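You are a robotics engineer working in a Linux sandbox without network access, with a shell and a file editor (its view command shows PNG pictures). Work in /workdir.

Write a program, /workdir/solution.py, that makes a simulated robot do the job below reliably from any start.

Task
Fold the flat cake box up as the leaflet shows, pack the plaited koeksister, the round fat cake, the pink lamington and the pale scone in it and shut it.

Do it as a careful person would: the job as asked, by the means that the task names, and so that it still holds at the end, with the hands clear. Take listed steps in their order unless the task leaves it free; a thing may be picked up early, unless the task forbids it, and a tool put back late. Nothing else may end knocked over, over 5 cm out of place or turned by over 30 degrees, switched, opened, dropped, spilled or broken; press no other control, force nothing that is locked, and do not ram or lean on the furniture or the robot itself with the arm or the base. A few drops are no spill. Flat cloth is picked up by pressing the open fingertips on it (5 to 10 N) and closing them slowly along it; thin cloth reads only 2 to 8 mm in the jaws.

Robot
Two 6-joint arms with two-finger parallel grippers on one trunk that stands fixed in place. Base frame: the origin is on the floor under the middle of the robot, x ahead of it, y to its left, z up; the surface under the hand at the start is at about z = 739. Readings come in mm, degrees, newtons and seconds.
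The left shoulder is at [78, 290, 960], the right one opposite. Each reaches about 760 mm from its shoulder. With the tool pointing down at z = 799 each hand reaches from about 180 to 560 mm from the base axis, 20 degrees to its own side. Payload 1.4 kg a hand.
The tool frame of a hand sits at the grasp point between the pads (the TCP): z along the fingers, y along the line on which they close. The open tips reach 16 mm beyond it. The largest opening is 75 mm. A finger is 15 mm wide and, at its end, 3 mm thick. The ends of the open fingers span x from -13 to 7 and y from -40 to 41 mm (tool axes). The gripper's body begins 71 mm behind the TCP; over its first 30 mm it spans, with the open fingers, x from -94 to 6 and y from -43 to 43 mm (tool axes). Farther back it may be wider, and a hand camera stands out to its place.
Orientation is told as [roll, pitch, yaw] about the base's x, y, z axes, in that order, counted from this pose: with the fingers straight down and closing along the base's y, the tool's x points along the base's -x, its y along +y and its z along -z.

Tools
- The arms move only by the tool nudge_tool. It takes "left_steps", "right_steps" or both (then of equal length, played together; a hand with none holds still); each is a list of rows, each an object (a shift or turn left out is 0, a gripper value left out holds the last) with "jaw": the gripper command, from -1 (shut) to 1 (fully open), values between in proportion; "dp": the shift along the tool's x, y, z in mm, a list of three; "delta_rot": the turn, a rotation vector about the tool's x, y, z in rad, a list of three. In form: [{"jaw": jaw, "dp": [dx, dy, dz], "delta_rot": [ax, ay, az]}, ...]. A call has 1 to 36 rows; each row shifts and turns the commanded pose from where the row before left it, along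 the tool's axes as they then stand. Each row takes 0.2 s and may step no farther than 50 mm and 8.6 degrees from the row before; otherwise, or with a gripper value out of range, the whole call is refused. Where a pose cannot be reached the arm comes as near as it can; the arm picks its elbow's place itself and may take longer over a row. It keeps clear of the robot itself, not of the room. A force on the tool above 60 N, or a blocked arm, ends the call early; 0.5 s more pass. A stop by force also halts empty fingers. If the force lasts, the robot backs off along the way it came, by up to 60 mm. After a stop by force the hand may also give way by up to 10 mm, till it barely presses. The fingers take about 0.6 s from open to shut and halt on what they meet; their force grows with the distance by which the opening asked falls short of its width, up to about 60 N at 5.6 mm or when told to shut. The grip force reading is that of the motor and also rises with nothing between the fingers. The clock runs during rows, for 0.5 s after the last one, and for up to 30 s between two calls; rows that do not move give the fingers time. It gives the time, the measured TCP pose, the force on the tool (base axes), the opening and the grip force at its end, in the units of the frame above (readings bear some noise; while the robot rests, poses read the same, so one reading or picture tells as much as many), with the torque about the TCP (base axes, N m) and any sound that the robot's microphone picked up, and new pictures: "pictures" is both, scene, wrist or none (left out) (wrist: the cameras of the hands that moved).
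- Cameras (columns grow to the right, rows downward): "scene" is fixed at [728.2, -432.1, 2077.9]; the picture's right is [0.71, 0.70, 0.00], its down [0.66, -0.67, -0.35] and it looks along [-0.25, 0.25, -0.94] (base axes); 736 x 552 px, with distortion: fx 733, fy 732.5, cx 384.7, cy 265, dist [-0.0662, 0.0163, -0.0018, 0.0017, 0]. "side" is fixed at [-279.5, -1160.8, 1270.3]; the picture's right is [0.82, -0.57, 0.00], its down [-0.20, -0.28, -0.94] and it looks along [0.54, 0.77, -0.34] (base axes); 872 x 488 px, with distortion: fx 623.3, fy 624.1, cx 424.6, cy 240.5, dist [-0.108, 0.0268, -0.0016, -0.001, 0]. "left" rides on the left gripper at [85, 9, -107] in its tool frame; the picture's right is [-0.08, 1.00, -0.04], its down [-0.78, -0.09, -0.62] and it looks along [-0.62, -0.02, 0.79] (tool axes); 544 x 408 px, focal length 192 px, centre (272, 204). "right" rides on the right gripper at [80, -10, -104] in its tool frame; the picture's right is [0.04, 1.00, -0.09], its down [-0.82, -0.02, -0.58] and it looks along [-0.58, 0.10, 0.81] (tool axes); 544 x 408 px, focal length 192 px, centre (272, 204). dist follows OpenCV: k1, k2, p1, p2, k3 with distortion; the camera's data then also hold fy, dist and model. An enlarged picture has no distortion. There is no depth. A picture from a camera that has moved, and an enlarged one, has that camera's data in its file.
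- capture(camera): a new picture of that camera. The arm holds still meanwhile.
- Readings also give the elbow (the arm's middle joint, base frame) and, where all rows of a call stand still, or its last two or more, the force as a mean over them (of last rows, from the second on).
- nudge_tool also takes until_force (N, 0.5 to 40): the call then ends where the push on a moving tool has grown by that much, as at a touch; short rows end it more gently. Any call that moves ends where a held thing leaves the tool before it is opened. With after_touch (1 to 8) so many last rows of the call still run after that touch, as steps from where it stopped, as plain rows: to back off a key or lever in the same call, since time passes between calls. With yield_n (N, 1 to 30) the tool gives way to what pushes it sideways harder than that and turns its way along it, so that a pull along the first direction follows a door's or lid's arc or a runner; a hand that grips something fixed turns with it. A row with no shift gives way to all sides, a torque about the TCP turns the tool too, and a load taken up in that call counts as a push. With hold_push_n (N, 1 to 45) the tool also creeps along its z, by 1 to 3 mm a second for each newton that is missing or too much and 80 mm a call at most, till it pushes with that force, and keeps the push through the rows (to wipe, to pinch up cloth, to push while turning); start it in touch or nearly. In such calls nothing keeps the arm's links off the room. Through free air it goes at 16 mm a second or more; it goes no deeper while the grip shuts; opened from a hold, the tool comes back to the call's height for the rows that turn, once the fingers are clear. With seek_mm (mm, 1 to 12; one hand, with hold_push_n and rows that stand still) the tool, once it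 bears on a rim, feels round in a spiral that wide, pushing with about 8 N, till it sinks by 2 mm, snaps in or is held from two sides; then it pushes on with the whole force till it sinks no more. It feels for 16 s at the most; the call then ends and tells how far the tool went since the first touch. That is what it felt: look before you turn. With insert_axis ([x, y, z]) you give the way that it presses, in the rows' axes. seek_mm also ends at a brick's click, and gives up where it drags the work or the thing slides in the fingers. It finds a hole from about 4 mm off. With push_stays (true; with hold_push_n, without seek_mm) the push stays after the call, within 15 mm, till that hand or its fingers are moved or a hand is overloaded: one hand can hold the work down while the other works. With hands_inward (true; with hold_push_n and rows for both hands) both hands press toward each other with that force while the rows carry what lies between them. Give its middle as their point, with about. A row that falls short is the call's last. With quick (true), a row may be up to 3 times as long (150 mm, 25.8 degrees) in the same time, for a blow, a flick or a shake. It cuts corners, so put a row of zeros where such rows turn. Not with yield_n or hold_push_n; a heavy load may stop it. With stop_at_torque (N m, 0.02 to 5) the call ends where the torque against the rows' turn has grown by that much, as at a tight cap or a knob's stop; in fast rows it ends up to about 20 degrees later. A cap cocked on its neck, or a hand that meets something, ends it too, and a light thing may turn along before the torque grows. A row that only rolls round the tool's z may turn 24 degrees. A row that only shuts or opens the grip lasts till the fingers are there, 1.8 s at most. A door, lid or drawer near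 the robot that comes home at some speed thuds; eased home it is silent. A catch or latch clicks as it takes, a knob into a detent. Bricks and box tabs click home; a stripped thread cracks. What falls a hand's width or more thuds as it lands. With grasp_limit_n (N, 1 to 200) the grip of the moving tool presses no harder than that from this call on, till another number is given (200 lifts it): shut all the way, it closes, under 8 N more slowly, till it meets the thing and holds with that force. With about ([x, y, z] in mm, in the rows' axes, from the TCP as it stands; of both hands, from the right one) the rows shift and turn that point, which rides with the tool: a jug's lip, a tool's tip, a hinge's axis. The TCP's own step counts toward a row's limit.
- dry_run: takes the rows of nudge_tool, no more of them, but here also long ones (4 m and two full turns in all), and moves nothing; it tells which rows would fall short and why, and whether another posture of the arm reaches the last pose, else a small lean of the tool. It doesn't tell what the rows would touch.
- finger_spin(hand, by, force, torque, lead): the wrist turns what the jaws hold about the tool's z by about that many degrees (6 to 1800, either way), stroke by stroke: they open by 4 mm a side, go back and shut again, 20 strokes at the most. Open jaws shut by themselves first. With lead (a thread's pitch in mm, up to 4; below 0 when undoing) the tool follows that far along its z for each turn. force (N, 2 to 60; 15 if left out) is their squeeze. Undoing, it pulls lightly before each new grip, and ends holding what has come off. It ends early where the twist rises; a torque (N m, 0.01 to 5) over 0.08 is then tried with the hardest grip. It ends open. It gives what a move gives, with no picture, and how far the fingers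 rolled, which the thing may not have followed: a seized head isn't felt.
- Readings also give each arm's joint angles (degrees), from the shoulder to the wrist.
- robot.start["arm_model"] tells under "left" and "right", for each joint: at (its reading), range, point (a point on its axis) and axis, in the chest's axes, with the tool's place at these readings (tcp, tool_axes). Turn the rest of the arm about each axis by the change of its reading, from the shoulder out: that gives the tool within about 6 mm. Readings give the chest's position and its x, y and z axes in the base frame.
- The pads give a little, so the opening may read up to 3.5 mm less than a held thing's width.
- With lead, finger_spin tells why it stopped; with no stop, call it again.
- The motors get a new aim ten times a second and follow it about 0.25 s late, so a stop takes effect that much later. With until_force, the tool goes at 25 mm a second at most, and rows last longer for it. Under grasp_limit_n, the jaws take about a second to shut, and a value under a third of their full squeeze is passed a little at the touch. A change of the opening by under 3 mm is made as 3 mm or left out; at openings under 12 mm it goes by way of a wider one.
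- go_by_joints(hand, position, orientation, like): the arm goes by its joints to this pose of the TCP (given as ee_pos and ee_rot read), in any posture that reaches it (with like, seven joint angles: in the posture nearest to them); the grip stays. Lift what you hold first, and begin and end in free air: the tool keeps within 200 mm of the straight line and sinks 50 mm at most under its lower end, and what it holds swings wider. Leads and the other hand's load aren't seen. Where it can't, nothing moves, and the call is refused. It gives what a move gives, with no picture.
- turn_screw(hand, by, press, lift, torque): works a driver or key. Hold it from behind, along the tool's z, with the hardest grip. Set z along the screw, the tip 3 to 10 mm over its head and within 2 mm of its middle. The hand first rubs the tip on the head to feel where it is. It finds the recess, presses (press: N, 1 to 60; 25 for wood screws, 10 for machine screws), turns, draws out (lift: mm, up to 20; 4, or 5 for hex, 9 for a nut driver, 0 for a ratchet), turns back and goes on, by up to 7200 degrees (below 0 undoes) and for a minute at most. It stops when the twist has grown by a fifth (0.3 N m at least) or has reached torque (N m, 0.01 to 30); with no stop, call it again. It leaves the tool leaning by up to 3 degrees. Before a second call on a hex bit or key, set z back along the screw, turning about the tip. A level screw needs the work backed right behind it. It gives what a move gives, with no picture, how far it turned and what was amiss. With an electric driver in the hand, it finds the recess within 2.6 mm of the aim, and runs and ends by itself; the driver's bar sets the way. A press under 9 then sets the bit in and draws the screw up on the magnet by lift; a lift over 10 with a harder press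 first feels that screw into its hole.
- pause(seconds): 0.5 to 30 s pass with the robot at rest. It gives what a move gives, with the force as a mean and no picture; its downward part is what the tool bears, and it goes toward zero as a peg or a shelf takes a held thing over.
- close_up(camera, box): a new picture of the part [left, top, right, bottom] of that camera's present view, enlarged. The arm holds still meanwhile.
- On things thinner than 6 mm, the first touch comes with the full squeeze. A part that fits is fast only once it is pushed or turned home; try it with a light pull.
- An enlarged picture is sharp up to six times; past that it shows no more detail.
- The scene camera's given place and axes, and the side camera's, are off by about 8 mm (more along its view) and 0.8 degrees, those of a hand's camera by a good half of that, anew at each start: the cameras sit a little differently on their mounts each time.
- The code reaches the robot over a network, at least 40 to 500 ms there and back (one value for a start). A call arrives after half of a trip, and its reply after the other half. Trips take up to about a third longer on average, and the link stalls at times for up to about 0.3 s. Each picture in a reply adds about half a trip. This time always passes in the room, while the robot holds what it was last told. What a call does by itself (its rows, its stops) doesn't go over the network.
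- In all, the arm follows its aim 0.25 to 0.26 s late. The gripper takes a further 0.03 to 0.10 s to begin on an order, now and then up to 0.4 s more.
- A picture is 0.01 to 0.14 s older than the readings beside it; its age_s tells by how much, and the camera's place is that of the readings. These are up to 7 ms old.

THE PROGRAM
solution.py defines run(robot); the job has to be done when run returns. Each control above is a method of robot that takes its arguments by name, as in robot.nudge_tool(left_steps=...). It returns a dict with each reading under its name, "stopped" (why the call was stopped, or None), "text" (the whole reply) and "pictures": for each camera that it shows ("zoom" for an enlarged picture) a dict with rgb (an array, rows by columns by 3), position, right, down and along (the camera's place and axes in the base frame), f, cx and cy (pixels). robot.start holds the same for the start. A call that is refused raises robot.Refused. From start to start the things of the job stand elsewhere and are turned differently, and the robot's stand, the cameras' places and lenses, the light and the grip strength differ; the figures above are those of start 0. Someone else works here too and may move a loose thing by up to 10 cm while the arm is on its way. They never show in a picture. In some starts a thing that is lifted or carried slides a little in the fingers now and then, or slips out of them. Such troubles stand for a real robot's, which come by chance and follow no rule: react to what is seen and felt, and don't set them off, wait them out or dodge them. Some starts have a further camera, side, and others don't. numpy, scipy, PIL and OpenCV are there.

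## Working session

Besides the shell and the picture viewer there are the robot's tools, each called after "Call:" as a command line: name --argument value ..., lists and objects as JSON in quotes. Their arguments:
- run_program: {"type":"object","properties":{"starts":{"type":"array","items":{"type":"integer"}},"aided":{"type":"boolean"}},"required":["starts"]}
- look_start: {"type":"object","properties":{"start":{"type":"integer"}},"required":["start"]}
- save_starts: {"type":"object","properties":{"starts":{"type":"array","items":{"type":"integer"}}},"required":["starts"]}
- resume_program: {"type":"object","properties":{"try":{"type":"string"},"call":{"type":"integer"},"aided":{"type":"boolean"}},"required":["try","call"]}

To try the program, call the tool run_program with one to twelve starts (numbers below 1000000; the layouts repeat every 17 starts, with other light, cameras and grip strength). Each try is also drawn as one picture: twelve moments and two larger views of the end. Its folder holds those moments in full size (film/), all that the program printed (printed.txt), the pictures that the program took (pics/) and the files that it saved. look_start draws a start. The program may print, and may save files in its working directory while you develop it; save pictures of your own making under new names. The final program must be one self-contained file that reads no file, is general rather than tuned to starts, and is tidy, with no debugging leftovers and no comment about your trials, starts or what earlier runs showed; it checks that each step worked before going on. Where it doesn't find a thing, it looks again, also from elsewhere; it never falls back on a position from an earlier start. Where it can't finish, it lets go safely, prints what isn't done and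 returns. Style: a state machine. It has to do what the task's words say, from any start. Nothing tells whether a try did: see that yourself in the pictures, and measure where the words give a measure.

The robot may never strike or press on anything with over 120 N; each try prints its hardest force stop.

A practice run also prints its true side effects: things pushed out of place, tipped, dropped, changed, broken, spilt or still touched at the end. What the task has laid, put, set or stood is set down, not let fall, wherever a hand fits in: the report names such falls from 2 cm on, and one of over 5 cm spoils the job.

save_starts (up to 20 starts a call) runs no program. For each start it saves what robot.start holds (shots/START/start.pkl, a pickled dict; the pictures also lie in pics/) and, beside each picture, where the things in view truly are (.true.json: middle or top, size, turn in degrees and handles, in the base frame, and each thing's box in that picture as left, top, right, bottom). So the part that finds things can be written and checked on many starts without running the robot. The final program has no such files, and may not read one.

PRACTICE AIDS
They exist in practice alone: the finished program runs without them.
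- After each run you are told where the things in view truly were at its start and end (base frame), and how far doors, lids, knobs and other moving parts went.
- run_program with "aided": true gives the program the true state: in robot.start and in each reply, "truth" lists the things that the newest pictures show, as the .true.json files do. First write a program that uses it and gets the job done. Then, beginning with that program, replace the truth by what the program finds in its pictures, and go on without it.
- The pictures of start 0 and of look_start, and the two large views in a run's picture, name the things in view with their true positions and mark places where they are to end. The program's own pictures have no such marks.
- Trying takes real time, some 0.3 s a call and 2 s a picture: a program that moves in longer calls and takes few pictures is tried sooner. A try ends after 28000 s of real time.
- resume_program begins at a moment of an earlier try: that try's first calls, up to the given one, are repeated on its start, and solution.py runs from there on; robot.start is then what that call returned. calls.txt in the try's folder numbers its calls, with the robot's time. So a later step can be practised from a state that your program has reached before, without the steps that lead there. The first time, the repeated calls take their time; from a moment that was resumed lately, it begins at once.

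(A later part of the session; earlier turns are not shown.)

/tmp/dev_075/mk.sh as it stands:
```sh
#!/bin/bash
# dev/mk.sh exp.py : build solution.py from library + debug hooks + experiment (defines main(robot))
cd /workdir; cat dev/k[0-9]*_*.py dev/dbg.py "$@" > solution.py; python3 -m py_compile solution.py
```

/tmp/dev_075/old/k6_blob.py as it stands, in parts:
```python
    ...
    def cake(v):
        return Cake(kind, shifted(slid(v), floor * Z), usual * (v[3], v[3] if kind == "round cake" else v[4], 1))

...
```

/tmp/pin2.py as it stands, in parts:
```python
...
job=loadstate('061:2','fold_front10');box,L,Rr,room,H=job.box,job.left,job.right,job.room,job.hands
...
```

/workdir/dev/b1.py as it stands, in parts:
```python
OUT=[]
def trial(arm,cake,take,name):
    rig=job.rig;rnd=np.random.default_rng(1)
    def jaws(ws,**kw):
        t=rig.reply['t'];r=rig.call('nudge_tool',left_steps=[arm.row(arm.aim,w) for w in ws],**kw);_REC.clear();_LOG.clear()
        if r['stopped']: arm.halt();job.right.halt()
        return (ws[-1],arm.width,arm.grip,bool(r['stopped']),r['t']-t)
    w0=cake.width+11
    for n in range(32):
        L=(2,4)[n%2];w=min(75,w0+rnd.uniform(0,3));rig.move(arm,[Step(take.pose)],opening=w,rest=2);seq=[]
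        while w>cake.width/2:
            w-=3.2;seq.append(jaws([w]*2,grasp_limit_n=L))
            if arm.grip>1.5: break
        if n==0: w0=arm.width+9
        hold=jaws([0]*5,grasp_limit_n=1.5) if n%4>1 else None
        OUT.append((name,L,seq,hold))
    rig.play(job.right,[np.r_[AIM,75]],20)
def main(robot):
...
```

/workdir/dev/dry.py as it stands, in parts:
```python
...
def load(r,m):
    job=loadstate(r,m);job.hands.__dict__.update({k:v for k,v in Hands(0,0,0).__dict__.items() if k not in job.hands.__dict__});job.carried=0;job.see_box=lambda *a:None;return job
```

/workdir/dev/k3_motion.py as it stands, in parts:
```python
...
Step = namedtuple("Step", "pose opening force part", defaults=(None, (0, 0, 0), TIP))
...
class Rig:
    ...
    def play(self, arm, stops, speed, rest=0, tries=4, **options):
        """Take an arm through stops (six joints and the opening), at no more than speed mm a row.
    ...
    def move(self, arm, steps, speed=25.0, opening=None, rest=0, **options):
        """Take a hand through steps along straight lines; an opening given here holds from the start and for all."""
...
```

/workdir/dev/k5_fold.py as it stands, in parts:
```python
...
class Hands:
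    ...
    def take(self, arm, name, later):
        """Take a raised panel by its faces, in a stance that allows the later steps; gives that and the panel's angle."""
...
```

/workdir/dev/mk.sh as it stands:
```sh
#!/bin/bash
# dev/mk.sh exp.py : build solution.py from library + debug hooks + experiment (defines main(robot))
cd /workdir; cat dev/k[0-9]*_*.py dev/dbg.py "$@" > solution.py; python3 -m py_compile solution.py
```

Call:
run_program --starts '[4,5,7,9,10,11,13,113]' --aided true

```text
start 4: the program ran to its end; ended at 1105 s after 816 calls; force stops 0; side effects: cake koeksister broken; cake fat broken; cake scone broken; picture: runs/083_start4/film.png
truly, at the start (base frame, mm): flat cake box middle [428.0, -132.0, 735.0], turned -179.0 degrees; plaited koeksister middle [394.0, 350.0, 748.0], turned -134.0 degrees; flat cake box inside top [428.0, -134.0, 737.0], turned -179.0 degrees; round fat cake middle [446.0, 316.0, 752.0], turned 173.0 degrees; pink lamington middle [529.0, 281.0, 751.0], turned 37.0 degrees; pale scone middle [607.0, 281.0, 752.0], turned 91.0 degrees; flat cake box right front ear middle [314.0, -28.0, 735.0], turned to -0.0 degrees (shut 90.0, open 0.0); flat cake box right side middle [316.0, -135.0, 735.0], turned to 0.0 degrees (shut 90.0, open 0.0); flat cake box front wall middle [425.0, -25.0, 735.0], turned to -0.0 degrees (shut 90.0, open 0.0); flat cake box wall top middle [425.0, 4.0, 735.0], turned to -0.0 degrees (shut 90.0, open 0.0); flat cake box inner wall middle [424.0, 32.0, 735.0], turned to -0.0 degrees (shut 90.0, open 0.0); flat cake box right back ear middle [319.0, -242.0, 735.0], turned to 0.0 degrees (shut 90.0, open 0.0); flat cake box back wall middle [431.0, -239.0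, 735.0], turned to -0.0 degrees (shut 90.0, open 0.0); flat cake box left front ear middle [537.0, -22.0, 735.0], turned to -0.0 degrees (shut 90.0, open 0.0); flat cake box left side middle [540.0, -129.0, 735.0], turned to 0.0 degrees (shut 90.0, open 0.0); enamel cake tray middle [509.0, 306.0, 740.0], turned -106.0 degrees
truly, at the end (base frame, mm): flat cake box middle [428.0, -132.0, 735.0], turned -179.0 degrees; plaited koeksister middle [403.0, 356.0, 748.0], turned -131.0 degrees; flat cake box inside top [428.0, -134.0, 737.0], turned -179.0 degrees; round fat cake middle [446.0, 315.0, 752.0], turned 165.0 degrees; pink lamington middle [531.0, 278.0, 751.0], turned 35.0 degrees; pale scone middle [610.0, 284.0, 752.0], turned 82.0 degrees; enamel cake tray middle [509.0, 306.0, 740.0], turned -106.0 degrees; flat cake box right back ear middle [319.0, -242.0, 735.0], turned to 0.0 degrees (shut 90.0, open 0.0); flat cake box inner wall middle [424.0, 32.0, 735.0], turned to -0.0 degrees (shut 90.0, open 0.0); flat cake box right side middle [316.0, -135.0, 735.0], turned to 0.0 degrees (shut 90.0, open 0.0); flat cake box wall top middle [425.0, 4.0, 735.0], turned to -0.0 degrees (shut 90.0, open 0.0); flat cake box right lid wing middle [332.0, -347.0, 735.0], turned to 0.0 degrees (shut 90.0, open 0.0); flat cake box back wall middle [431.0, -239.0, 735.0], turned to -0.0 degrees (shut 90.0, open 0.0); flat cake box right front ear middle [314.0, -28.0, 735.0], turned to -0.0 degrees (shut 90.0, open 0.0); flat cake box front wall middle [425.0, -25.0, 735.0], turned to -0.0 degrees (shut 90.0, open 0.0); flat cake box lid middle [434.0, -341.0, 735.0], turned to 0.0 degrees (shut 90.0, open 0.0)
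truly, parts that move: flat cake box right front ear turns from 90 (shut) to 0 (open) degrees: -0 at the start, -0 to -0 on the way, -0 at the end; flat cake box right side turns from 90 (shut) to 0 (open) degrees: 0 at the start, 0 to 0 on the way, 0 at the end; flat cake box front wall turns from 90 (shut) to 0 (open) degrees: -0 at the start, -0 to -0 on the way, -0 at the end; flat cake box wall top turns from 90 (shut) to 0 (open) degrees: -0 at the start, -0 to -0 on the way, -0 at the end; flat cake box inner wall turns from 90 (shut) to 0 (open) degrees: -0 at the start, -0 to -0 on the way, -0 at the end; flat cake box right back ear turns from 90 (shut) to 0 (open) degrees: 0 at the start, 0 to 0 on the way, 0 at the end; flat cake box back wall turns from 90 (shut) to 0 (open) degrees: -0 at the start, -0 to -0 on the way, -0 at the end; flat cake box left front ear turns from 90 (shut) to 0 (open) degrees: -0 at the start, -0 to -0 on the way, -0 at the end

start 5: the program ran to its end; ended at 1239 s after 803 calls; force stops 0; side effects: cake koeksister broken; cake fat broken; cake scone broken; picture: runs/083_start5/film.png
truly, at the start (base frame, mm): flat cake box middle [360.0, -262.0, 742.0], turned 174.0 degrees; plaited koeksister middle [382.0, 193.0, 755.0], turned -163.0 degrees; flat cake box inside top [360.0, -264.0, 744.0], turned 174.0 degrees; round fat cake middle [399.0, 135.0, 759.0], turned 60.0 degrees; pink lamington middle [387.0, 46.0, 758.0], turned 20.0 degrees; pale scone middle [406.0, -16.0, 758.0], turned 128.0 degrees; flat cake box front wall middle [372.0, -155.0, 742.0], turned to -0.0 degrees (shut 90.0, open 0.0); flat cake box wall top middle [376.0, -127.0, 742.0], turned to -0.0 degrees (shut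 90.0, open 0.0); flat cake box right front ear middle [261.0, -142.0, 742.0], turned to -0.0 degrees (shut 90.0, open 0.0); flat cake box right side middle [249.0, -249.0, 742.0], turned to 0.0 degrees (shut 90.0, open 0.0); flat cake box inner wall middle [379.0, -98.0, 742.0], turned to -0.0 degrees (shut 90.0, open 0.0); flat cake box left front ear middle [484.0, -168.0, 742.0], turned to -0.0 degrees (shut 90.0, open 0.0); flat cake box left side middle [472.0, -274.0, 742.0], turned to 0.0 degrees (shut 90.0, open 0.0); flat cake box back wall middle [348.0, -368.0, 742.0], turned to -0.0 degrees (shut 90.0, open 0.0); flat cake box right back ear middle [237.0, -355.0, 742.0], turned to 0.0 degrees (shut 90.0, open 0.0); flat cake box left back ear middle [460.0, -380.0, 742.0], turned to 0.0 degrees (shut 90.0, open 0.0)
truly, at the end (base frame, mm): flat cake box middle [360.0, -262.0, 742.0], turned 174.0 degrees; plaited koeksister middle [391.0, 196.0, 755.0], turned -165.0 degrees; flat cake box inside top [360.0, -264.0, 744.0], turned 174.0 degrees; round fat cake middle [400.0, 134.0, 759.0], turned 56.0 degrees; pink lamington middle [388.0, 41.0, 758.0], turned 20.0 degrees; pale scone middle [402.0, -16.0, 758.0], turned 123.0 degrees; enamel cake tray middle [408.0, 84.0, 747.0], turned -174.0 degrees; flat cake box inner wall middle [379.0, -98.0, 742.0], turned to -0.0 degrees (shut 90.0, open 0.0); flat cake box wall top middle [376.0, -127.0, 742.0], turned to -0.0 degrees (shut 90.0, open 0.0); flat cake box right side middle [249.0, -249.0, 742.0], turned to 0.0 degrees (shut 90.0, open 0.0); flat cake box front wall middle [372.0, -155.0, 742.0], turned to -0.0 degrees (shut 90.0, open 0.0); flat cake box right front ear middle [261.0, -142.0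, 742.0], turned to -0.0 degrees (shut 90.0, open 0.0); flat cake box right back ear middle [237.0, -355.0, 742.0], turned to 0.0 degrees (shut 90.0, open 0.0); flat cake box left front ear middle [484.0, -168.0, 742.0], turned to -0.0 degrees (shut 90.0, open 0.0); flat cake box back wall middle [348.0, -368.0, 742.0], turned to -0.0 degrees (shut 90.0, open 0.0); flat cake box right lid wing middle [235.0, -462.0, 742.0], turned to 0.0 degrees (shut 90.0, open 0.0)
truly, parts that move: flat cake box front wall turns from 90 (shut) to 0 (open) degrees: -0 at the start, -0 to -0 on the way, -0 at the end; flat cake box wall top turns from 90 (shut) to 0 (open) degrees: -0 at the start, -0 to -0 on the way, -0 at the end; flat cake box right front ear turns from 90 (shut) to 0 (open) degrees: -0 at the start, -0 to -0 on the way, -0 at the end; flat cake box right side turns from 90 (shut) to 0 (open) degrees: 0 at the start, 0 to 0 on the way, 0 at the end; flat cake box inner wall turns from 90 (shut) to 0 (open) degrees: -0 at the start, -0 to -0 on the way, -0 at the end; flat cake box left front ear turns from 90 (shut) to 0 (open) degrees: -0 at the start, -0 to -0 on the way, -0 at the end; flat cake box left side turns from 90 (shut) to 0 (open) degrees: 0 at the start, 0 to 0 on the way, 0 at the end; flat cake box back wall turns from 90 (shut) to 0 (open) degrees: -0 at the start, -0 to -0 on the way, -0 at the end

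start 7: the program ran to its end; ended at 1071 s after 847 calls; force stops 0; side effects: cake koeksister broken; cake fat broken; cake lamington broken; picture: runs/083_start7/film.png
truly, at the start (base frame, mm): flat cake box middle [411.0, -175.0, 743.0], turned -171.0 degrees; plaited koeksister middle [565.0, 146.0, 755.0], turned 133.0 degrees; flat cake box inside top [411.0, -177.0, 744.0], turned -171.0 degrees; round fat cake middle [622.0, 191.0, 759.0], turned 60.0 degrees; pink lamington middle [650.0, 273.0, 759.0], turned 62.0 degrees; pale scone middle [704.0, 330.0, 759.0], turned 31.0 degrees; flat cake box right front ear middle [283.0, -87.0, 743.0], turned to -0.0 degrees (shut 90.0, open 0.0); flat cake box front wall middle [394.0, -70.0, 743.0], turned to -0.0 degrees (shut 90.0, open 0.0); flat cake box wall top middle [389.0, -41.0, 743.0], turned to -0.0 degrees (shut 90.0, open 0.0); flat cake box inner wall middle [385.0, -13.0, 743.0], turned to 0.0 degrees (shut 90.0, open 0.0); flat cake box right side middle [300.0, -193.0, 743.0], turned to 0.0 degrees (shut 90.0, open 0.0); flat cake box left front ear middle [504.0, -51.0, 743.0], turned to -0.0 degrees (shut 90.0, open 0.0); flat cake box left side middle [522.0, -157.0, 743.0], turned to 0.0 degrees (shut 90.0, open 0.0); flat cake box right back ear middle [318.0, -299.0, 743.0], turned to 0.0 degrees (shut 90.0, open 0.0); flat cake box back wall middle [428.0, -281.0, 743.0], turned to -0.0 degrees (shut 90.0, open 0.0); flat cake box left back ear middle [539.0, -263.0, 743.0], turned to 0.0 degrees (shut 90.0, open 0.0)
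truly, at the end (base frame, mm): flat cake box middle [411.0, -175.0, 743.0], turned -171.0 degrees; plaited koeksister middle [564.0, 145.0, 755.0], turned 134.0 degrees; flat cake box inside top [411.0, -177.0, 744.0], turned -171.0 degrees; round fat cake middle [622.0, 190.0, 759.0], turned 62.0 degrees; pink lamington middle [663.0, 263.0, 759.0], turned 59.0 degrees; pale scone middle [705.0, 330.0, 759.0], turned 31.0 degrees; enamel cake tray middle [632.0, 240.0, 747.0], turned -40.0 degrees; flat cake box right side middle [300.0, -193.0, 743.0], turned to 0.0 degrees (shut 90.0, open 0.0); flat cake box right back ear middle [318.0, -299.0, 743.0], turned to 0.0 degrees (shut 90.0, open 0.0); flat cake box right front ear middle [283.0, -87.0, 743.0], turned to -0.0 degrees (shut 90.0, open 0.0); flat cake box back wall middle [428.0, -281.0, 743.0], turned to -0.0 degrees (shut 90.0, open 0.0); flat cake box front wall middle [394.0, -70.0, 743.0], turned to -0.0 degrees (shut 90.0, open 0.0); flat cake box wall top middle [389.0, -41.0, 743.0], turned to -0.0 degrees (shut 90.0, open 0.0); flat cake box right lid wing middle [345.0, -402.0, 743.0], turned to 0.0 degrees (shut 90.0, open 0.0); flat cake box inner wall middle [385.0, -13.0, 743.0], turned to 0.0 degrees (shut 90.0, open 0.0); flat cake box left front ear middle [504.0, -51.0, 743.0], turned to -0.0 degrees (shut 90.0, open 0.0)
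truly, parts that move: flat cake box right front ear turns from 90 (shut) to 0 (open) degrees: -0 at the start, -0 to -0 on the way, -0 at the end; flat cake box front wall turns from 90 (shut) to 0 (open) degrees: -0 at the start, -0 to -0 on the way, -0 at the end; flat cake box wall top turns from 90 (shut) to 0 (open) degrees: -0 at the start, -0 to -0 on the way, -0 at the end; flat cake box inner wall turns from 90 (shut) to 0 (open) degrees: 0 at the start, 0 to 0 on the way, 0 at the end; flat cake box right side turns from 90 (shut) to 0 (open) degrees: 0 at the start, 0 to 0 on the way, 0 at the end; flat cake box left front ear turns from 90 (shut) to 0 (open) degrees: -0 at the start, -0 to -0 on the way, -0 at the end; flat cake box left side turns from 90 (shut) to 0 (open) degrees: 0 at the start, 0 to 0 on the way, 0 at the end; flat cake box right back ear turns from 90 (shut) to 0 (open) degrees: 0 at the start, 0 to 0 on the way, 0 at the end

start 9: the program ran to its end; ended at 1041 s after 861 calls; force stops 0; side effects: cake koeksister broken; cake fat broken; cake scone broken; picture: runs/083_start9/film.png
truly, at the start (base frame, mm): flat cake box middle [323.0, -163.0, 738.0], turned 175.0 degrees; plaited koeksister middle [558.0, 93.0, 752.0], turned 124.0 degrees; flat cake box inside top [323.0, -165.0, 740.0], turned 175.0 degrees; round fat cake middle [331.0, 75.0, 754.0], turned -180.0 degrees; pink lamington middle [393.0, 84.0, 755.0], turned 104.0 degrees; pale scone middle [469.0, 88.0, 754.0], turned 149.0 degrees; flat cake box left side middle [434.0, -174.0, 738.0], turned to 0.0 degrees (shut 90.0, open 0.0); flat cake box front wall middle [333.0, -56.0, 738.0], turned to -0.0 degrees (shut 90.0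, open 0.0); flat cake box back wall middle [313.0, -270.0, 738.0], turned to -0.0 degrees (shut 90.0, open 0.0); flat cake box left front ear middle [444.0, -67.0, 738.0], turned to -0.0 degrees (shut 90.0, open 0.0); flat cake box left back ear middle [424.0, -280.0, 738.0], turned to 0.0 degrees (shut 90.0, open 0.0); flat cake box wall top middle [336.0, -28.0, 738.0], turned to -0.0 degrees (shut 90.0, open 0.0); flat cake box right side middle [211.0, -153.0, 738.0], turned to 0.0 degrees (shut 90.0, open 0.0); flat cake box inner wall middle [338.0, 1.0, 738.0], turned to -0.0 degrees (shut 90.0, open 0.0); flat cake box right front ear middle [221.0, -46.0, 738.0], turned to -0.0 degrees (shut 90.0, open 0.0); flat cake box right back ear middle [201.0, -259.0, 738.0], turned to 0.0 degrees (shut 90.0, open 0.0)
truly, at the end (base frame, mm): flat cake box middle [323.0, -163.0, 738.0], turned 175.0 degrees; plaited koeksister middle [558.0, 89.0, 752.0], turned 125.0 degrees; flat cake box inside top [323.0, -165.0, 740.0], turned 175.0 degrees; round fat cake middle [332.0, 71.0, 754.0], turned -178.0 degrees; pink lamington middle [392.0, 83.0, 755.0], turned 105.0 degrees; pale scone middle [469.0, 86.0, 754.0], turned 138.0 degrees; enamel cake tray middle [448.0, 86.0, 743.0], turned 86.0 degrees; flat cake box inner wall middle [338.0, 1.0, 738.0], turned to -0.0 degrees (shut 90.0, open 0.0); flat cake box wall top middle [336.0, -28.0, 738.0], turned to -0.0 degrees (shut 90.0, open 0.0); flat cake box front wall middle [333.0, -56.0, 738.0], turned to -0.0 degrees (shut 90.0, open 0.0); flat cake box left front ear middle [444.0, -67.0, 738.0], turned to -0.0 degrees (shut 90.0, open 0.0); flat cake box right front ear middle [221.0, -46.0, 738.0],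 turned to -0.0 degrees (shut 90.0, open 0.0); flat cake box left side middle [434.0, -174.0, 738.0], turned to 0.0 degrees (shut 90.0, open 0.0); flat cake box back wall middle [313.0, -270.0, 738.0], turned to -0.0 degrees (shut 90.0, open 0.0); flat cake box lid middle [303.0, -371.0, 738.0], turned to 0.0 degrees (shut 90.0, open 0.0); flat cake box right side middle [211.0, -153.0, 738.0], turned to 0.0 degrees (shut 90.0, open 0.0)
truly, parts that move: flat cake box left side turns from 90 (shut) to 0 (open) degrees: 0 at the start, 0 to 0 on the way, 0 at the end; flat cake box front wall turns from 90 (shut) to 0 (open) degrees: -0 at the start, -0 to -0 on the way, -0 at the end; flat cake box back wall turns from 90 (shut) to 0 (open) degrees: -0 at the start, -0 to -0 on the way, -0 at the end; flat cake box left front ear turns from 90 (shut) to 0 (open) degrees: -0 at the start, -0 to -0 on the way, -0 at the end; flat cake box left back ear turns from 90 (shut) to 0 (open) degrees: 0 at the start, 0 to 0 on the way, 0 at the end; flat cake box wall top turns from 90 (shut) to 0 (open) degrees: -0 at the start, -0 to -0 on the way, -0 at the end; flat cake box right side turns from 90 (shut) to 0 (open) degrees: 0 at the start, 0 to 0 on the way, 0 at the end; flat cake box inner wall turns from 90 (shut) to 0 (open) degrees: -0 at the start, -0 to -0 on the way, -0 at the end

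start 10: the program ran to its end; ended at 774 s after 645 calls; force stops 0; side effects: cake lamington broken; cake scone broken; picture: runs/083_start10/film.png
truly, at the start (base frame, mm): flat cake box middle [457.0, -255.0, 748.0], turned 174.0 degrees; plaited koeksister middle [677.0, 206.0, 761.0], turned 43.0 degrees; flat cake box inside top [457.0, -256.0, 750.0], turned 174.0 degrees; round fat cake middle [601.0, 217.0, 765.0], turned -177.0 degrees; pink lamington middle [523.0, 229.0, 765.0], turned -86.0 degrees; pale scone middle [431.0, 240.0, 764.0], turned -129.0 degrees; flat cake box right front ear middle [356.0, -137.0, 748.0], turned to -0.0 degrees (shut 90.0, open 0.0); flat cake box right side middle [345.0, -244.0, 748.0], turned to 0.0 degrees (shut 90.0, open 0.0); flat cake box front wall middle [468.0, -148.0, 748.0], turned to -0.0 degrees (shut 90.0, open 0.0); flat cake box wall top middle [471.0, -119.0, 748.0], turned to -0.0 degrees (shut 90.0, open 0.0); flat cake box inner wall middle [473.0, -91.0, 748.0], turned to -0.0 degrees (shut 90.0, open 0.0); flat cake box right back ear middle [335.0, -350.0, 748.0], turned to 0.0 degrees (shut 90.0, open 0.0); flat cake box back wall middle [446.0, -361.0, 748.0], turned to -0.0 degrees (shut 90.0, open 0.0); flat cake box left front ear middle [579.0, -159.0, 748.0], turned to -0.0 degrees (shut 90.0, open 0.0); enamel cake tray middle [556.0, 208.0, 753.0], turned 79.0 degrees; flat cake box left side middle [569.0, -266.0, 748.0], turned to 0.0 degrees (shut 90.0, open 0.0)
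truly, at the end (base frame, mm): flat cake box middle [457.0, -255.0, 748.0], turned 174.0 degrees; plaited koeksister middle [677.0, 206.0, 761.0], turned 43.0 degrees; flat cake box inside top [457.0, -256.0, 750.0], turned 174.0 degrees; round fat cake middle [599.0, 219.0, 765.0], turned -174.0 degrees; pink lamington middle [533.0, 229.0, 765.0], turned -85.0 degrees; pale scone middle [435.0, 239.0, 764.0], turned -133.0 degrees; enamel cake tray middle [556.0, 208.0, 753.0], turned 79.0 degrees; flat cake box right side middle [345.0, -244.0, 748.0], turned to 0.0 degrees (shut 90.0, open 0.0); flat cake box right back ear middle [335.0, -350.0, 748.0], turned to 0.0 degrees (shut 90.0, open 0.0); flat cake box right front ear middle [356.0, -137.0, 748.0], turned to -0.0 degrees (shut 90.0, open 0.0); flat cake box right lid wing middle [335.0, -456.0, 748.0], turned to 0.0 degrees (shut 90.0, open 0.0); flat cake box inner wall middle [473.0, -91.0, 748.0], turned to -0.0 degrees (shut 90.0, open 0.0); flat cake box back wall middle [446.0, -361.0, 748.0], turned to -0.0 degrees (shut 90.0, open 0.0); flat cake box front wall middle [468.0, -148.0, 748.0], turned to -0.0 degrees (shut 90.0, open 0.0); flat cake box wall top middle [471.0, -119.0, 748.0], turned to -0.0 degrees (shut 90.0, open 0.0); flat cake box lid middle [436.0, -463.0, 748.0], turned to 0.0 degrees (shut 90.0, open 0.0)
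truly, parts that move: flat cake box right front ear turns from 90 (shut) to 0 (open) degrees: -0 at the start, -0 to -0 on the way, -0 at the end; flat cake box right side turns from 90 (shut) to 0 (open) degrees: 0 at the start, 0 to 0 on the way, 0 at the end; flat cake box front wall turns from 90 (shut) to 0 (open) degrees: -0 at the start, -0 to -0 on the way, -0 at the end; flat cake box wall top turns from 90 (shut) to 0 (open) degrees: -0 at the start, -0 to -0 on the way, -0 at the end; flat cake box inner wall turns from 90 (shut) to 0 (open) degrees: -0 at the start, -0 to -0 on the way, -0 at the end; flat cake box right back ear turns from 90 (shut) to 0 (open) degrees: 0 at the start, 0 to 0 on the way, 0 at the end; flat cake box back wall turns from 90 (shut) to 0 (open) degrees: -0 at the start, -0 to -0 on the way, -0 at the end; flat cake box left front ear turns from 90 (shut) to 0 (open) degrees: -0 at the start, -0 to -0 on the way, -0 at the end

start 11: the program ran to its end; ended at 955 s after 758 calls; force stops 0; side effects: cake koeksister broken; picture: runs/083_start11/film.png
truly, at the start (base frame, mm): flat cake box middle [319.0, -180.0, 744.0], turned 174.0 degrees; plaited koeksister middle [436.0, 146.0, 757.0], turned -55.0 degrees; flat cake box inside top [319.0, -182.0, 745.0], turned 174.0 degrees; round fat cake middle [459.0, 204.0, 760.0], turned 74.0 degrees; pink lamington middle [543.0, 244.0, 759.0], turned -170.0 degrees; pale scone middle [608.0, 321.0, 760.0], turned -160.0 degrees; flat cake box front wall middle [330.0, -74.0, 744.0], turned to -0.0 degrees (shut 90.0, open 0.0); flat cake box wall top middle [333.0, -45.0, 744.0], turned to -0.0 degrees (shut 90.0, open 0.0); flat cake box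 inner wall middle [336.0, -17.0, 744.0], turned to -0.0 degrees (shut 90.0, open 0.0); flat cake box right front ear middle [219.0, -62.0, 744.0], turned to -0.0 degrees (shut 90.0, open 0.0); flat cake box left front ear middle [441.0, -85.0, 744.0], turned to -0.0 degrees (shut 90.0, open 0.0); flat cake box right side middle [208.0, -169.0, 744.0], turned to -0.0 degrees (shut 90.0, open 0.0); flat cake box left side middle [431.0, -192.0, 744.0], turned to -0.0 degrees (shut 90.0, open 0.0); flat cake box back wall middle [308.0, -287.0, 744.0], turned to -0.0 degrees (shut 90.0, open 0.0); flat cake box right back ear middle [197.0, -275.0, 744.0], turned to 0.0 degrees (shut 90.0, open 0.0); flat cake box left back ear middle [420.0, -298.0, 744.0], turned to 0.0 degrees (shut 90.0, open 0.0)
truly, at the end (base frame, mm): flat cake box middle [319.0, -180.0, 744.0], turned 174.0 degrees; plaited koeksister middle [436.0, 145.0, 757.0], turned -55.0 degrees; flat cake box inside top [319.0, -182.0, 745.0], turned 174.0 degrees; round fat cake middle [460.0, 204.0, 760.0], turned 76.0 degrees; pink lamington middle [543.0, 243.0, 759.0], turned -170.0 degrees; pale scone middle [607.0, 321.0, 760.0], turned -170.0 degrees; enamel cake tray middle [509.0, 244.0, 748.0], turned -45.0 degrees; flat cake box right side middle [208.0, -169.0, 744.0], turned to -0.0 degrees (shut 90.0, open 0.0); flat cake box back wall middle [308.0, -287.0, 744.0], turned to -0.0 degrees (shut 90.0, open 0.0); flat cake box right back ear middle [197.0, -275.0, 744.0], turned to 0.0 degrees (shut 90.0, open 0.0); flat cake box front wall middle [330.0, -74.0, 744.0], turned to -0.0 degrees (shut 90.0, open 0.0); flat cake box right front ear middle [219.0, -62.0, 744.0], turned to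 -0.0 degrees (shut 90.0, open 0.0); flat cake box left side middle [431.0, -192.0, 744.0], turned to -0.0 degrees (shut 90.0, open 0.0); flat cake box wall top middle [333.0, -45.0, 744.0], turned to -0.0 degrees (shut 90.0, open 0.0); flat cake box inner wall middle [336.0, -17.0, 744.0], turned to -0.0 degrees (shut 90.0, open 0.0); flat cake box left back ear middle [420.0, -298.0, 744.0], turned to 0.0 degrees (shut 90.0, open 0.0)
truly, parts that move: flat cake box front wall turns from 90 (shut) to 0 (open) degrees: -0 at the start, -0 to -0 on the way, -0 at the end; flat cake box wall top turns from 90 (shut) to 0 (open) degrees: -0 at the start, -0 to -0 on the way, -0 at the end; flat cake box inner wall turns from 90 (shut) to 0 (open) degrees: -0 at the start, -0 to -0 on the way, -0 at the end; flat cake box right front ear turns from 90 (shut) to 0 (open) degrees: -0 at the start, -0 to -0 on the way, -0 at the end; flat cake box left front ear turns from 90 (shut) to 0 (open) degrees: -0 at the start, -0 to -0 on the way, -0 at the end; flat cake box right side turns from 90 (shut) to 0 (open) degrees: -0 at the start, -0 to -0 on the way, -0 at the end; flat cake box left side turns from 90 (shut) to 0 (open) degrees: -0 at the start, -0 to -0 on the way, -0 at the end; flat cake box back wall turns from 90 (shut) to 0 (open) degrees: -0 at the start, -0 to -0 on the way, -0 at the end

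start 13: the program ran to its end; ended at 981 s after 722 calls; force stops 0; side effects: cake koeksister broken; cake scone broken; picture: runs/083_start13/film.png
truly, at the start (base frame, mm): flat cake box middle [406.0, -145.0, 741.0], turned -158.0 degrees; plaited koeksister middle [541.0, 172.0, 754.0], turned -100.0 degrees; flat cake box inside top [406.0, -147.0, 742.0], turned -158.0 degrees; round fat cake middle [458.0, 209.0, 756.0], turned -178.0 degrees; pink lamington middle [349.0, 282.0, 756.0], turned -51.0 degrees; pale scone middle [408.0, 250.0, 758.0], turned 60.0 degrees; flat cake box right front ear middle [262.0, -88.0, 741.0], turned to -0.0 degrees (shut 90.0, open 0.0); enamel cake tray middle [439.0, 239.0, 745.0], turned 60.0 degrees; flat cake box wall top middle [355.0, -19.0, 741.0], turned to -0.0 degrees (shut 90.0, open 0.0); flat cake box front wall middle [366.0, -46.0, 741.0], turned to -0.0 degrees (shut 90.0, open 0.0); flat cake box inner wall middle [344.0, 7.0, 741.0], turned to -0.0 degrees (shut 90.0, open 0.0); flat cake box right side middle [302.0, -188.0, 741.0], turned to 0.0 degrees (shut 90.0, open 0.0); flat cake box left front ear middle [469.0, -4.0, 741.0], turned to -0.0 degrees (shut 90.0, open 0.0); flat cake box right back ear middle [342.0, -286.0, 741.0], turned to 0.0 degrees (shut 90.0, open 0.0); flat cake box left side middle [510.0, -103.0, 741.0], turned to 0.0 degrees (shut 90.0, open 0.0); flat cake box back wall middle [446.0, -245.0, 741.0], turned to -0.0 degrees (shut 90.0, open 0.0)
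truly, at the end (base frame, mm): flat cake box middle [406.0, -145.0, 741.0], turned -158.0 degrees; plaited koeksister middle [540.0, 171.0, 754.0], turned -100.0 degrees; flat cake box inside top [406.0, -147.0, 742.0], turned -158.0 degrees; round fat cake middle [458.0, 211.0, 756.0], turned -179.0 degrees; pink lamington middle [353.0, 275.0, 756.0], turned -50.0 degrees; pale scone middle [409.0, 248.0, 758.0], turned 66.0 degrees; enamel cake tray middle [439.0, 239.0, 745.0], turned 60.0 degrees; flat cake box right side middle [302.0, -188.0, 741.0], turned to 0.0 degrees (shut 90.0, open 0.0); flat cake box inner wall middle [344.0, 7.0, 741.0], turned to -0.0 degrees (shut 90.0, open 0.0); flat cake box right back ear middle [342.0, -286.0, 741.0], turned to 0.0 degrees (shut 90.0, open 0.0); flat cake box right front ear middle [262.0, -88.0, 741.0], turned to -0.0 degrees (shut 90.0, open 0.0); flat cake box wall top middle [355.0, -19.0, 741.0], turned to -0.0 degrees (shut 90.0, open 0.0); flat cake box left front ear middle [469.0, -4.0, 741.0], turned to -0.0 degrees (shut 90.0, open 0.0); flat cake box back wall middle [446.0, -245.0, 741.0], turned to -0.0 degrees (shut 90.0, open 0.0); flat cake box front wall middle [366.0, -46.0, 741.0], turned to -0.0 degrees (shut 90.0, open 0.0); flat cake box right lid wing middle [392.0, -381.0, 741.0], turned to 0.0 degrees (shut 90.0, open 0.0)
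truly, parts that move: flat cake box right front ear turns from 90 (shut) to 0 (open) degrees: -0 at the start, -0 to -0 on the way, -0 at the end; flat cake box wall top turns from 90 (shut) to 0 (open) degrees: -0 at the start, -0 to -0 on the way, -0 at the end; flat cake box front wall turns from 90 (shut) to 0 (open) degrees: -0 at the start, -0 to -0 on the way, -0 at the end; flat cake box inner wall turns from 90 (shut) to 0 (open) degrees: -0 at the start, -0 to -0 on the way, -0 at the end; flat cake box right side turns from 90 (shut) to 0 (open) degrees: 0 at the start, 0 to 0 on the way, 0 at the end; flat cake box left front ear turns from 90 (shut) to 0 (open) degrees: -0 at the start, -0 to -0 on the way, -0 at the end; flat cake box right back ear turns from 90 (shut) to 0 (open) degrees: 0 at the start, 0 to 0 on the way, 0 at the end; flat cake box left side turns from 90 (shut) to 0 (open) degrees: 0 at the start, 0 to 0 on the way, 0 at the end

start 113: the program ran to its end; ended at 1018 s after 801 calls; force stops 0; side effects: cake koeksister broken; cake fat broken; cake lamington broken; cake scone broken; picture: runs/083_start113/film.png
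truly, at the start (base frame, mm): flat cake box middle [319.0, -181.0, 744.0], turned 174.0 degrees; plaited koeksister middle [436.0, 146.0, 757.0], turned -55.0 degrees; flat cake box inside top [319.0, -182.0, 745.0], turned 174.0 degrees; round fat cake middle [459.0, 204.0, 760.0], turned 74.0 degrees; pink lamington middle [543.0, 244.0, 759.0], turned -170.0 degrees; pale scone middle [608.0, 321.0, 760.0], turned -160.0 degrees; flat cake box right front ear middle [218.0, -62.0, 744.0], turned to -0.0 degrees (shut 90.0, open 0.0); flat cake box front wall middle [330.0, -74.0, 744.0], turned to -0.0 degrees (shut 90.0, open 0.0); flat cake box wall top middle [333.0, -45.0, 744.0], turned to -0.0 degrees (shut 90.0, open 0.0); flat cake box inner wall middle [336.0, -17.0, 744.0], turned to -0.0 degrees (shut 90.0, open 0.0); flat cake box right side middle [207.0, -169.0, 744.0], turned to -0.0 degrees (shut 90.0, open 0.0); flat cake box left front ear middle [441.0, -85.0, 744.0], turned to -0.0 degrees (shut 90.0, open 0.0); flat cake box left side middle [431.0, -192.0, 744.0], turned to -0.0 degrees (shut 90.0, open 0.0); flat cake box right back ear middle [197.0, -275.0, 744.0], turned to 0.0 degrees (shut 90.0, open 0.0); flat cake box back wall middle [308.0, -287.0, 744.0], turned to -0.0 degrees (shut 90.0, open 0.0); enamel cake tray middle [509.0, 244.0, 748.0], turned -45.0 degrees
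truly, at the end (base frame, mm): flat cake box middle [319.0, -181.0, 744.0], turned 174.0 degrees; plaited koeksister middle [435.0, 145.0, 757.0], turned -55.0 degrees; flat cake box inside top [319.0, -182.0, 745.0], turned 174.0 degrees; round fat cake middle [459.0, 203.0, 760.0], turned 71.0 degrees; pink lamington middle [541.0, 310.0, 759.0], turned -170.0 degrees; pale scone middle [606.0, 322.0, 760.0], turned -172.0 degrees; enamel cake tray middle [509.0, 244.0, 748.0], turned -45.0 degrees; flat cake box right side middle [207.0, -169.0, 744.0], turned to -0.0 degrees (shut 90.0, open 0.0); flat cake box back wall middle [308.0, -287.0, 744.0], turned to -0.0 degrees (shut 90.0, open 0.0); flat cake box right back ear middle [197.0, -275.0, 744.0], turned to 0.0 degrees (shut 90.0, open 0.0); flat cake box front wall middle [330.0, -74.0, 744.0], turned to -0.0 degrees (shut 90.0, open 0.0); flat cake box right front ear middle [218.0, -62.0, 744.0], turned to -0.0 degrees (shut 90.0, open 0.0); flat cake box left side middle [431.0, -192.0, 744.0], turned to -0.0 degrees (shut 90.0, open 0.0); flat cake box inner wall middle [336.0, -17.0, 744.0], turned to -0.0 degrees (shut 90.0, open 0.0); flat cake box wall top middle [333.0, -45.0, 744.0], turned to -0.0 degrees (shut 90.0, open 0.0); flat cake box left back ear middle [420.0, -298.0, 744.0], turned to 0.0 degrees (shut 90.0, open 0.0)
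truly, parts that move: flat cake box right front ear turns from 90 (shut) to 0 (open) degrees: -0 at the start, -0 to -0 on the way, -0 at the end; flat cake box front wall turns from 90 (shut) to 0 (open) degrees: -0 at the start, -0 to -0 on the way, -0 at the end; flat cake box wall top turns from 90 (shut) to 0 (open) degrees: -0 at the start, -0 to -0 on the way, -0 at the end; flat cake box inner wall turns from 90 (shut) to 0 (open) degrees: -0 at the start, -0 to -0 on the way, -0 at the end; flat cake box right side turns from 90 (shut) to 0 (open) degrees: -0 at the start, -0 to -0 on the way, -0 at the end; flat cake box left front ear turns from 90 (shut) to 0 (open) degrees: -0 at the start, -0 to -0 on the way, -0 at the end; flat cake box left side turns from 90 (shut) to 0 (open) degrees: -0 at the start, -0 to -0 on the way, -0 at the end; flat cake box right back ear turns from 90 (shut) to 0 (open) degrees: 0 at the start, 0 to 0 on the way, 0 at the end
```

```bash
cd /workdir; cat > /tmp/h.py <<'E'
import pickle,glob,numpy as np,itertools
f=lambda s:f"{s[0]:.1f}>{s[1]:.1f}/{s[2]:.1f}{'!' if s[3] else ''}({s[4]:.1f})"
n=0
for d in sorted(glob.glob('/workdir/runs/083_*')):
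    O=pickle.load(open(d+'/grips.pkl','rb'))
    for name,T in itertools.groupby(O,key=lambda o:o[0]):
        T=list(T)
        print(d[18:],name[0].split()[1][:3],name[1][:2],' '.join(f"{(t[3] or t[2][-1])[1]:.0f}" + ('*' if max(s[2] for s in t[2]+[t[3] or t[2][-1]])>5.5 else '') for t in T))
E
python3 /tmp/h.py
```

```text
start10 fat [51.0, 51.0] 48 44 46 41* 44 46 45 44 46 46 44 41* 43 46 46 43 45 42 38* 43 45 45 41 42 44 43 45 42 44 42 45 39*
start10 sco [52.0, 52.0] 49 46* 46 44 44 44 45 42 45 43 42 44 41 42 42 40 42 40 43 42 43 42 42 42 42 41 41 41 38 42 41 38*
start10 lam [48.0, 42.0] 43 43 44 46 43 43 45 44 43 40 40 40 42 42 39 38* 38 36* 39 38 41 41 35* 39 38 41 41 41 38 38 37 41
start11 koe [87.0, 31.0] 28 27 28 27 28 26 26 24* 25 25 25 25 24 25 26 22* 24 23 24 24 24 25 25 25 25 23 24 23 23 24 23 24
start11 lam [43.0, 37.0] 41 40 36* 41 39 39 41 42 42 39 40 39 41 38 41 41 40 40 41 40 41 39 38 40 41 40 41 41 42 40 41 38*
start11 sco [54.0, 54.0] 51 51 51 50 51 50 48 50 50 46* 50 49 48 50 50 49 50 48 47 49 50 47* 49 45* 48 46* 49 46 49 49 49 44*
start11 fat [52.0, 52.0] 50 47 46 48 49 47 50 49 47 49 49 44* 46* 49 47 46* 47 48 47 49 47 48 48 49 49 48 46 46 49 47 46 47
start113 koe [87.0, 31.0] 28 26 27 27 28 26* 28 29 29 26 29 23* 25 23 21 21 22 21 22 22 22 21 22 21 23 20* 22 19 20 17* 19 18
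start113 lam [43.0, 37.0] 37 39 40 38 41 40 35 36 38 35 39 39 37 34 35 36 34 37 32 31 33 32 33 31 33 33 35 34 33 31 31 34
start113 sco [54.0, 54.0] 51 47 50 50 46 48 44* 43 46 47 47 46 48 42 48 43 47 46 47 44 47 47 43 45 42 46 46 48 45 43 44 48
start113 fat [52.0, 52.0] 47 48 46 46 48 44 45 48 48 42 46 48 48 48 43 44 47 45 45 44 46 45 41 45 46 45 46 38* 44 43 42 44
start13 fat [56.0, 56.0] 52 51 52 50 51 48 52 45 49 50 52 49 49 50 48 48 46 46 50 49 48 46 48 47 50 49 50 49 46 48 50 47
start13 sco [47.0, 47.0] 41* 44 44 40* 40* 42 38* 40 40 43 42 40 42 39 42 38* 40 42 42 42 42 42 42 40 35* 35 36 34* 39 39 38 36
start13 koe [83.0, 29.0] 24 24 24 23* 24 21* 22 23 20* 20* 22 23 22 21* 23 22 22 24 22 20* 23 22 24 21 22 22 20* 22 22 21 23 22
start13 lam [48.0, 41.0] 37 38 37 40 40 38 39 36 38 35* 38 36 38 36 38 37 38 38 40 32* 36 38 38 35 40 38 38 38 37 38 38 40
start4 sco [49.0, 49.0] 46* 43 46 45 44 45 44 43 43 40* 39* 43 43 37* 40 39 38 43 43 43 41 42 40 39 42 36* 41 38 42 38 41 41
start4 koe [86.0, 30.0] 30 28 30 28 29 28 26 28 28 28 28 28 27 25 26 27 26 27 25 26 26 26 26 24* 25 22* 24 22* 24 22 23 22*
start4 lam [43.0, 37.0] 41 39 40 40 42 40 43 40 41 38 38 39 37* 39 41 41 41 41 38 38 39 41 42 39 37 39 39 38 38 41 37 36
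start4 fat [55.0, 55.0] 50 48 50 48 49 50 48 48 47 45 49 45 48 44 49 45 46 46 44 44 47 44 44 46 46 43 44 44 46 44 44 44
start5 fat [55.0, 55.0] 50 48 49 44* 47 46 49 49 49 47 47 49 48 49 50 45 45 48 46 46 47 48 42* 46 45 44 48 44* 48 44 47 47
start5 sco [47.0, 47.0] 42 38 38 38 39 38 33 36 36 39 37 35 39 37 39 36 37 37 36 38 37 36 37 34 37 35 35 33 35 33 33 32
start5 koe [94.0, 33.0] 29 31 31 29 32 28 31 22* 22 22* 23 24 23 22 21 23 24 23 24 23 21 20 19* 20 23 21 21 20 22 19 19 16
start5 lam [45.0, 39.0] 40 41 40 39 41 40 39 40 39 42 39 41* 40 37 41 39 39 41* 41 40 41 40 38 43 43 42 41 40 40 43 38 39
start7 koe [89.0, 31.0] 28 26 25 26 23 23 24 21 22 21 21 23 24 20 21 19 20 18* 18* 15 15 15 15 17 14 16 15 16 16 11* 16 13*
start7 fat [53.0, 53.0] 47 47 42 41 43 44 45 43 44 43 44 40 47* 36 38 34 36 35 36 34 35 38 37 33 28* 31 30 24* 24 24 25 24
start7 lam [46.0, 40.0] 42 43 46 31 31 30 34 33 31 30 31 31 28* 21 22 20 22 24 21 19 22 22 22 21 22 20 23 22 22 22 21 22
start9 sco [53.0, 53.0] 48 49 48 39 45 41 44 41 43 42 43 41 42 41 39 38 35* 39 38 42 44 41 44 43 42 38 40 37* 40 39 41 41
start9 fat [49.0, 49.0] 43 42 46 42 42 43 45 44 44 42 40 42 43 40 38 37 39 34 37 36 34 36 35 32* 32 32 34 33 33 31 30 30
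start9 koe [89.0, 31.0] 29 27 28 28 22 23 24 21 23 20* 23 23 21* 23 23 23 23 23 21 21 23 23 25 16* 18 20 16* 19 18 17 18 18
start9 lam [46.0, 40.0] 45 44 45 44 46 44 44 44 41 41 42 41 45 43 44 40 41 42 41 39 39 38 42 41 41 41 42 42 42 41 41 43
```

```bash
cd /workdir; cat > /tmp/h2.py <<'E'
import pickle,glob,numpy as np,itertools
f=lambda s:f"{s[0]:.1f}>{s[1]:.1f}/{s[2]:.1f}{'!' if s[3] else ''}({s[4]:.1f})"
for d,nm,ks in (('7','lam',(0,1,2,3,4,12,13)),('9','sco',(2,3,4)),('5','koe',(6,7,8)),('9','koe',(3,4,5)),('11','fat',(0,1,2,3,11,12)),('7','fat',(12,13))):
    O=[o for o in pickle.load(open(f'/workdir/runs/083_start{d}/grips.pkl','rb')) if nm in o[0][0]]
    for k in ks: print(d,nm,k,'L',O[k][1],*map(f,O[k][2][1:]),'|',f(O[k][3]) if O[k][3] else '')
E
python3 /tmp/h2.py
```

```text
7 lam 0 L 2 53.1>52.9/0.0(1.0) 49.9>49.0/0.1(1.1) 46.7>46.0/1.0(1.0) 43.5>42.0/3.1(1.8) | 
7 lam 1 L 4 47.5>46.8/0.4(1.1) 44.3>43.0/1.6(1.0) | 
7 lam 2 L 2 45.0>45.4/1.3(1.0) 41.8>45.5/2.3(1.1) | 0.0>45.6/2.5(1.8)
7 lam 3 L 4 47.4>47.5/0.0(1.1) 44.2>43.8/1.2(1.1) 41.0>41.4/0.4!(1.9) 37.8>37.7/1.2!(1.6) 34.6>35.0/1.4!(1.6) 31.4>30.5/4.4!(1.2) | 0.0>30.6/4.0(1.7)
7 lam 4 L 2 45.5>45.6/0.0(1.1) 42.3>42.6/0.0(1.1) 39.1>38.6/0.0(1.1) 35.9>34.8/1.1(1.1) 32.7>31.4/3.9(1.2) | 
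7 lam 12 L 2 45.6>45.6/0.0(1.0) 42.4>41.7/0.0(1.1) 39.2>38.7/0.0(1.1) 36.0>35.8/0.0(1.0) 32.8>32.9/1.0!(1.8) 29.6>29.6/0.0!(1.3) 26.4>27.6/17.3!(2.3) | 
7 lam 13 L 4 47.0>46.8/0.1(1.1) 43.8>42.8/0.2(1.1) 40.6>41.8/0.1(1.6) 37.4>35.8/0.1(1.2) 34.2>32.8/0.0(1.1) 31.0>32.1/0.1(1.6) 27.8>28.4/0.0!(1.8) 24.6>24.3/0.6!(2.0) 21.4>21.3/1.8!(1.9) | 
9 sco 2 L 2 51.0>50.4/0.9(1.0) 47.8>48.0/2.3(1.5) | 0.0>48.0/2.1(1.6)
9 sco 3 L 4 53.4>53.0/0.1(1.0) 50.2>50.2/1.1!(1.0) 47.0>46.8/1.2(2.0) 43.8>43.8/0.1!(1.4) 40.6>39.2/4.7!(1.4) | 0.0>39.3/5.4(1.5)
9 sco 4 L 2 51.5>52.2/0.1(0.9) 48.3>46.4/0.1(1.0) 45.1>45.0/1.8(1.8) | 
5 koe 6 L 2 34.0>34.3/0.0(1.2) 30.8>31.4/1.6(1.4) | 0.0>31.4/1.3(1.9)
5 koe 7 L 4 32.7>32.8/0.9(1.3) 29.5>29.2/6.3!(1.3) | 0.0>22.0/22.1(2.6)
5 koe 8 L 2 33.1>33.5/0.0(1.3) 29.9>30.5/0.0(1.3) 26.7>26.5/0.4(1.3) 23.5>22.4/4.1!(1.5) | 
9 koe 3 L 4 34.2>34.9/0.0(1.0) 31.0>31.9/0.2(1.0) 27.8>28.4/2.1(1.2) | 0.0>28.3/2.0(1.6)
9 koe 4 L 2 32.3>31.4/0.1(0.9) 29.1>29.3/0.0(1.7) 25.9>25.9/0.0!(2.0) 22.7>22.4/2.4(1.0) | 
9 koe 5 L 4 32.7>32.5/0.1(0.9) 29.5>28.4/0.1(1.0) 26.3>24.6/1.4(1.0) 23.1>23.4/1.7(1.2) | 
11 fat 0 L 2 60.1>59.7/0.1(1.0) 56.9>56.6/0.0(1.1) 53.7>53.4/0.1(1.0) 50.5>49.9/1.6(1.0) | 
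11 fat 1 L 4 55.4>55.8/0.1(1.1) 52.2>52.6/0.1(1.0) 49.0>47.2/4.8!(1.3) | 
11 fat 2 L 2 52.9>53.0/0.0(1.1) 49.7>50.3/0.7(1.0) 46.5>46.0/0.1!(1.2) 43.3>46.4/4.8(1.1) | 0.0>46.4/5.0(1.6)
11 fat 3 L 4 55.3>55.4/0.0(1.0) 52.1>51.5/0.2(1.1) 48.9>48.0/2.9(1.0) | 0.0>48.0/2.5(1.6)
11 fat 11 L 4 54.1>53.4/0.0(1.0) 50.9>50.7/1.1(1.0) 47.7>48.0/2.8!(1.1) | 0.0>43.7/8.9(2.1)
11 fat 12 L 2 53.5>53.0/0.1(1.0) 50.3>50.3/0.9!(1.1) 47.1>45.6/5.8!(1.0) | 
7 fat 12 L 2 50.7>51.1/0.0(1.1) 47.5>46.9/6.9!(1.6) | 
7 fat 13 L 4 52.1>52.0/0.0(1.0) 48.9>49.0/0.6(1.1) 45.7>43.6/1.4!(1.1) 42.5>42.4/0.5(2.0) 39.3>39.0/0.2!(1.6) 36.1>35.6/2.5!(1.3) | 
```

```bash
cd /workdir; python3 - <<'E'
s=open('dev/b1.py').read()
a=s.index("    w0=cake.width+11");b=s.index("    rig.play(job.right")
s=s[:a]+'''    c=np.array(_TRUTH['flat cake box']['centre'][:2]);L=min((((428,-132),2),((360,-262),3),((411,-175),2),((323,-163),3),((319,-180),1.2),((406,-145),1.2)),key=lambda v:np.linalg.norm(c-v[0]))[1]
    for n in range(40):
        w=min(75,cake.width+22)-rnd.uniform(0,2);rig.move(arm,[Step(take.pose)],opening=w,rest=2)
        OUT.append((name,L,[(w,arm.width,0,0,0),jaws([0],grasp_limit_n=L)],jaws([0]*7,grasp_limit_n=1)))
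'''+s[b:]
open('dev/b1.py','w').write(s)
E
dev/mk.sh dev/b1.py
```

```text
(no output)
```

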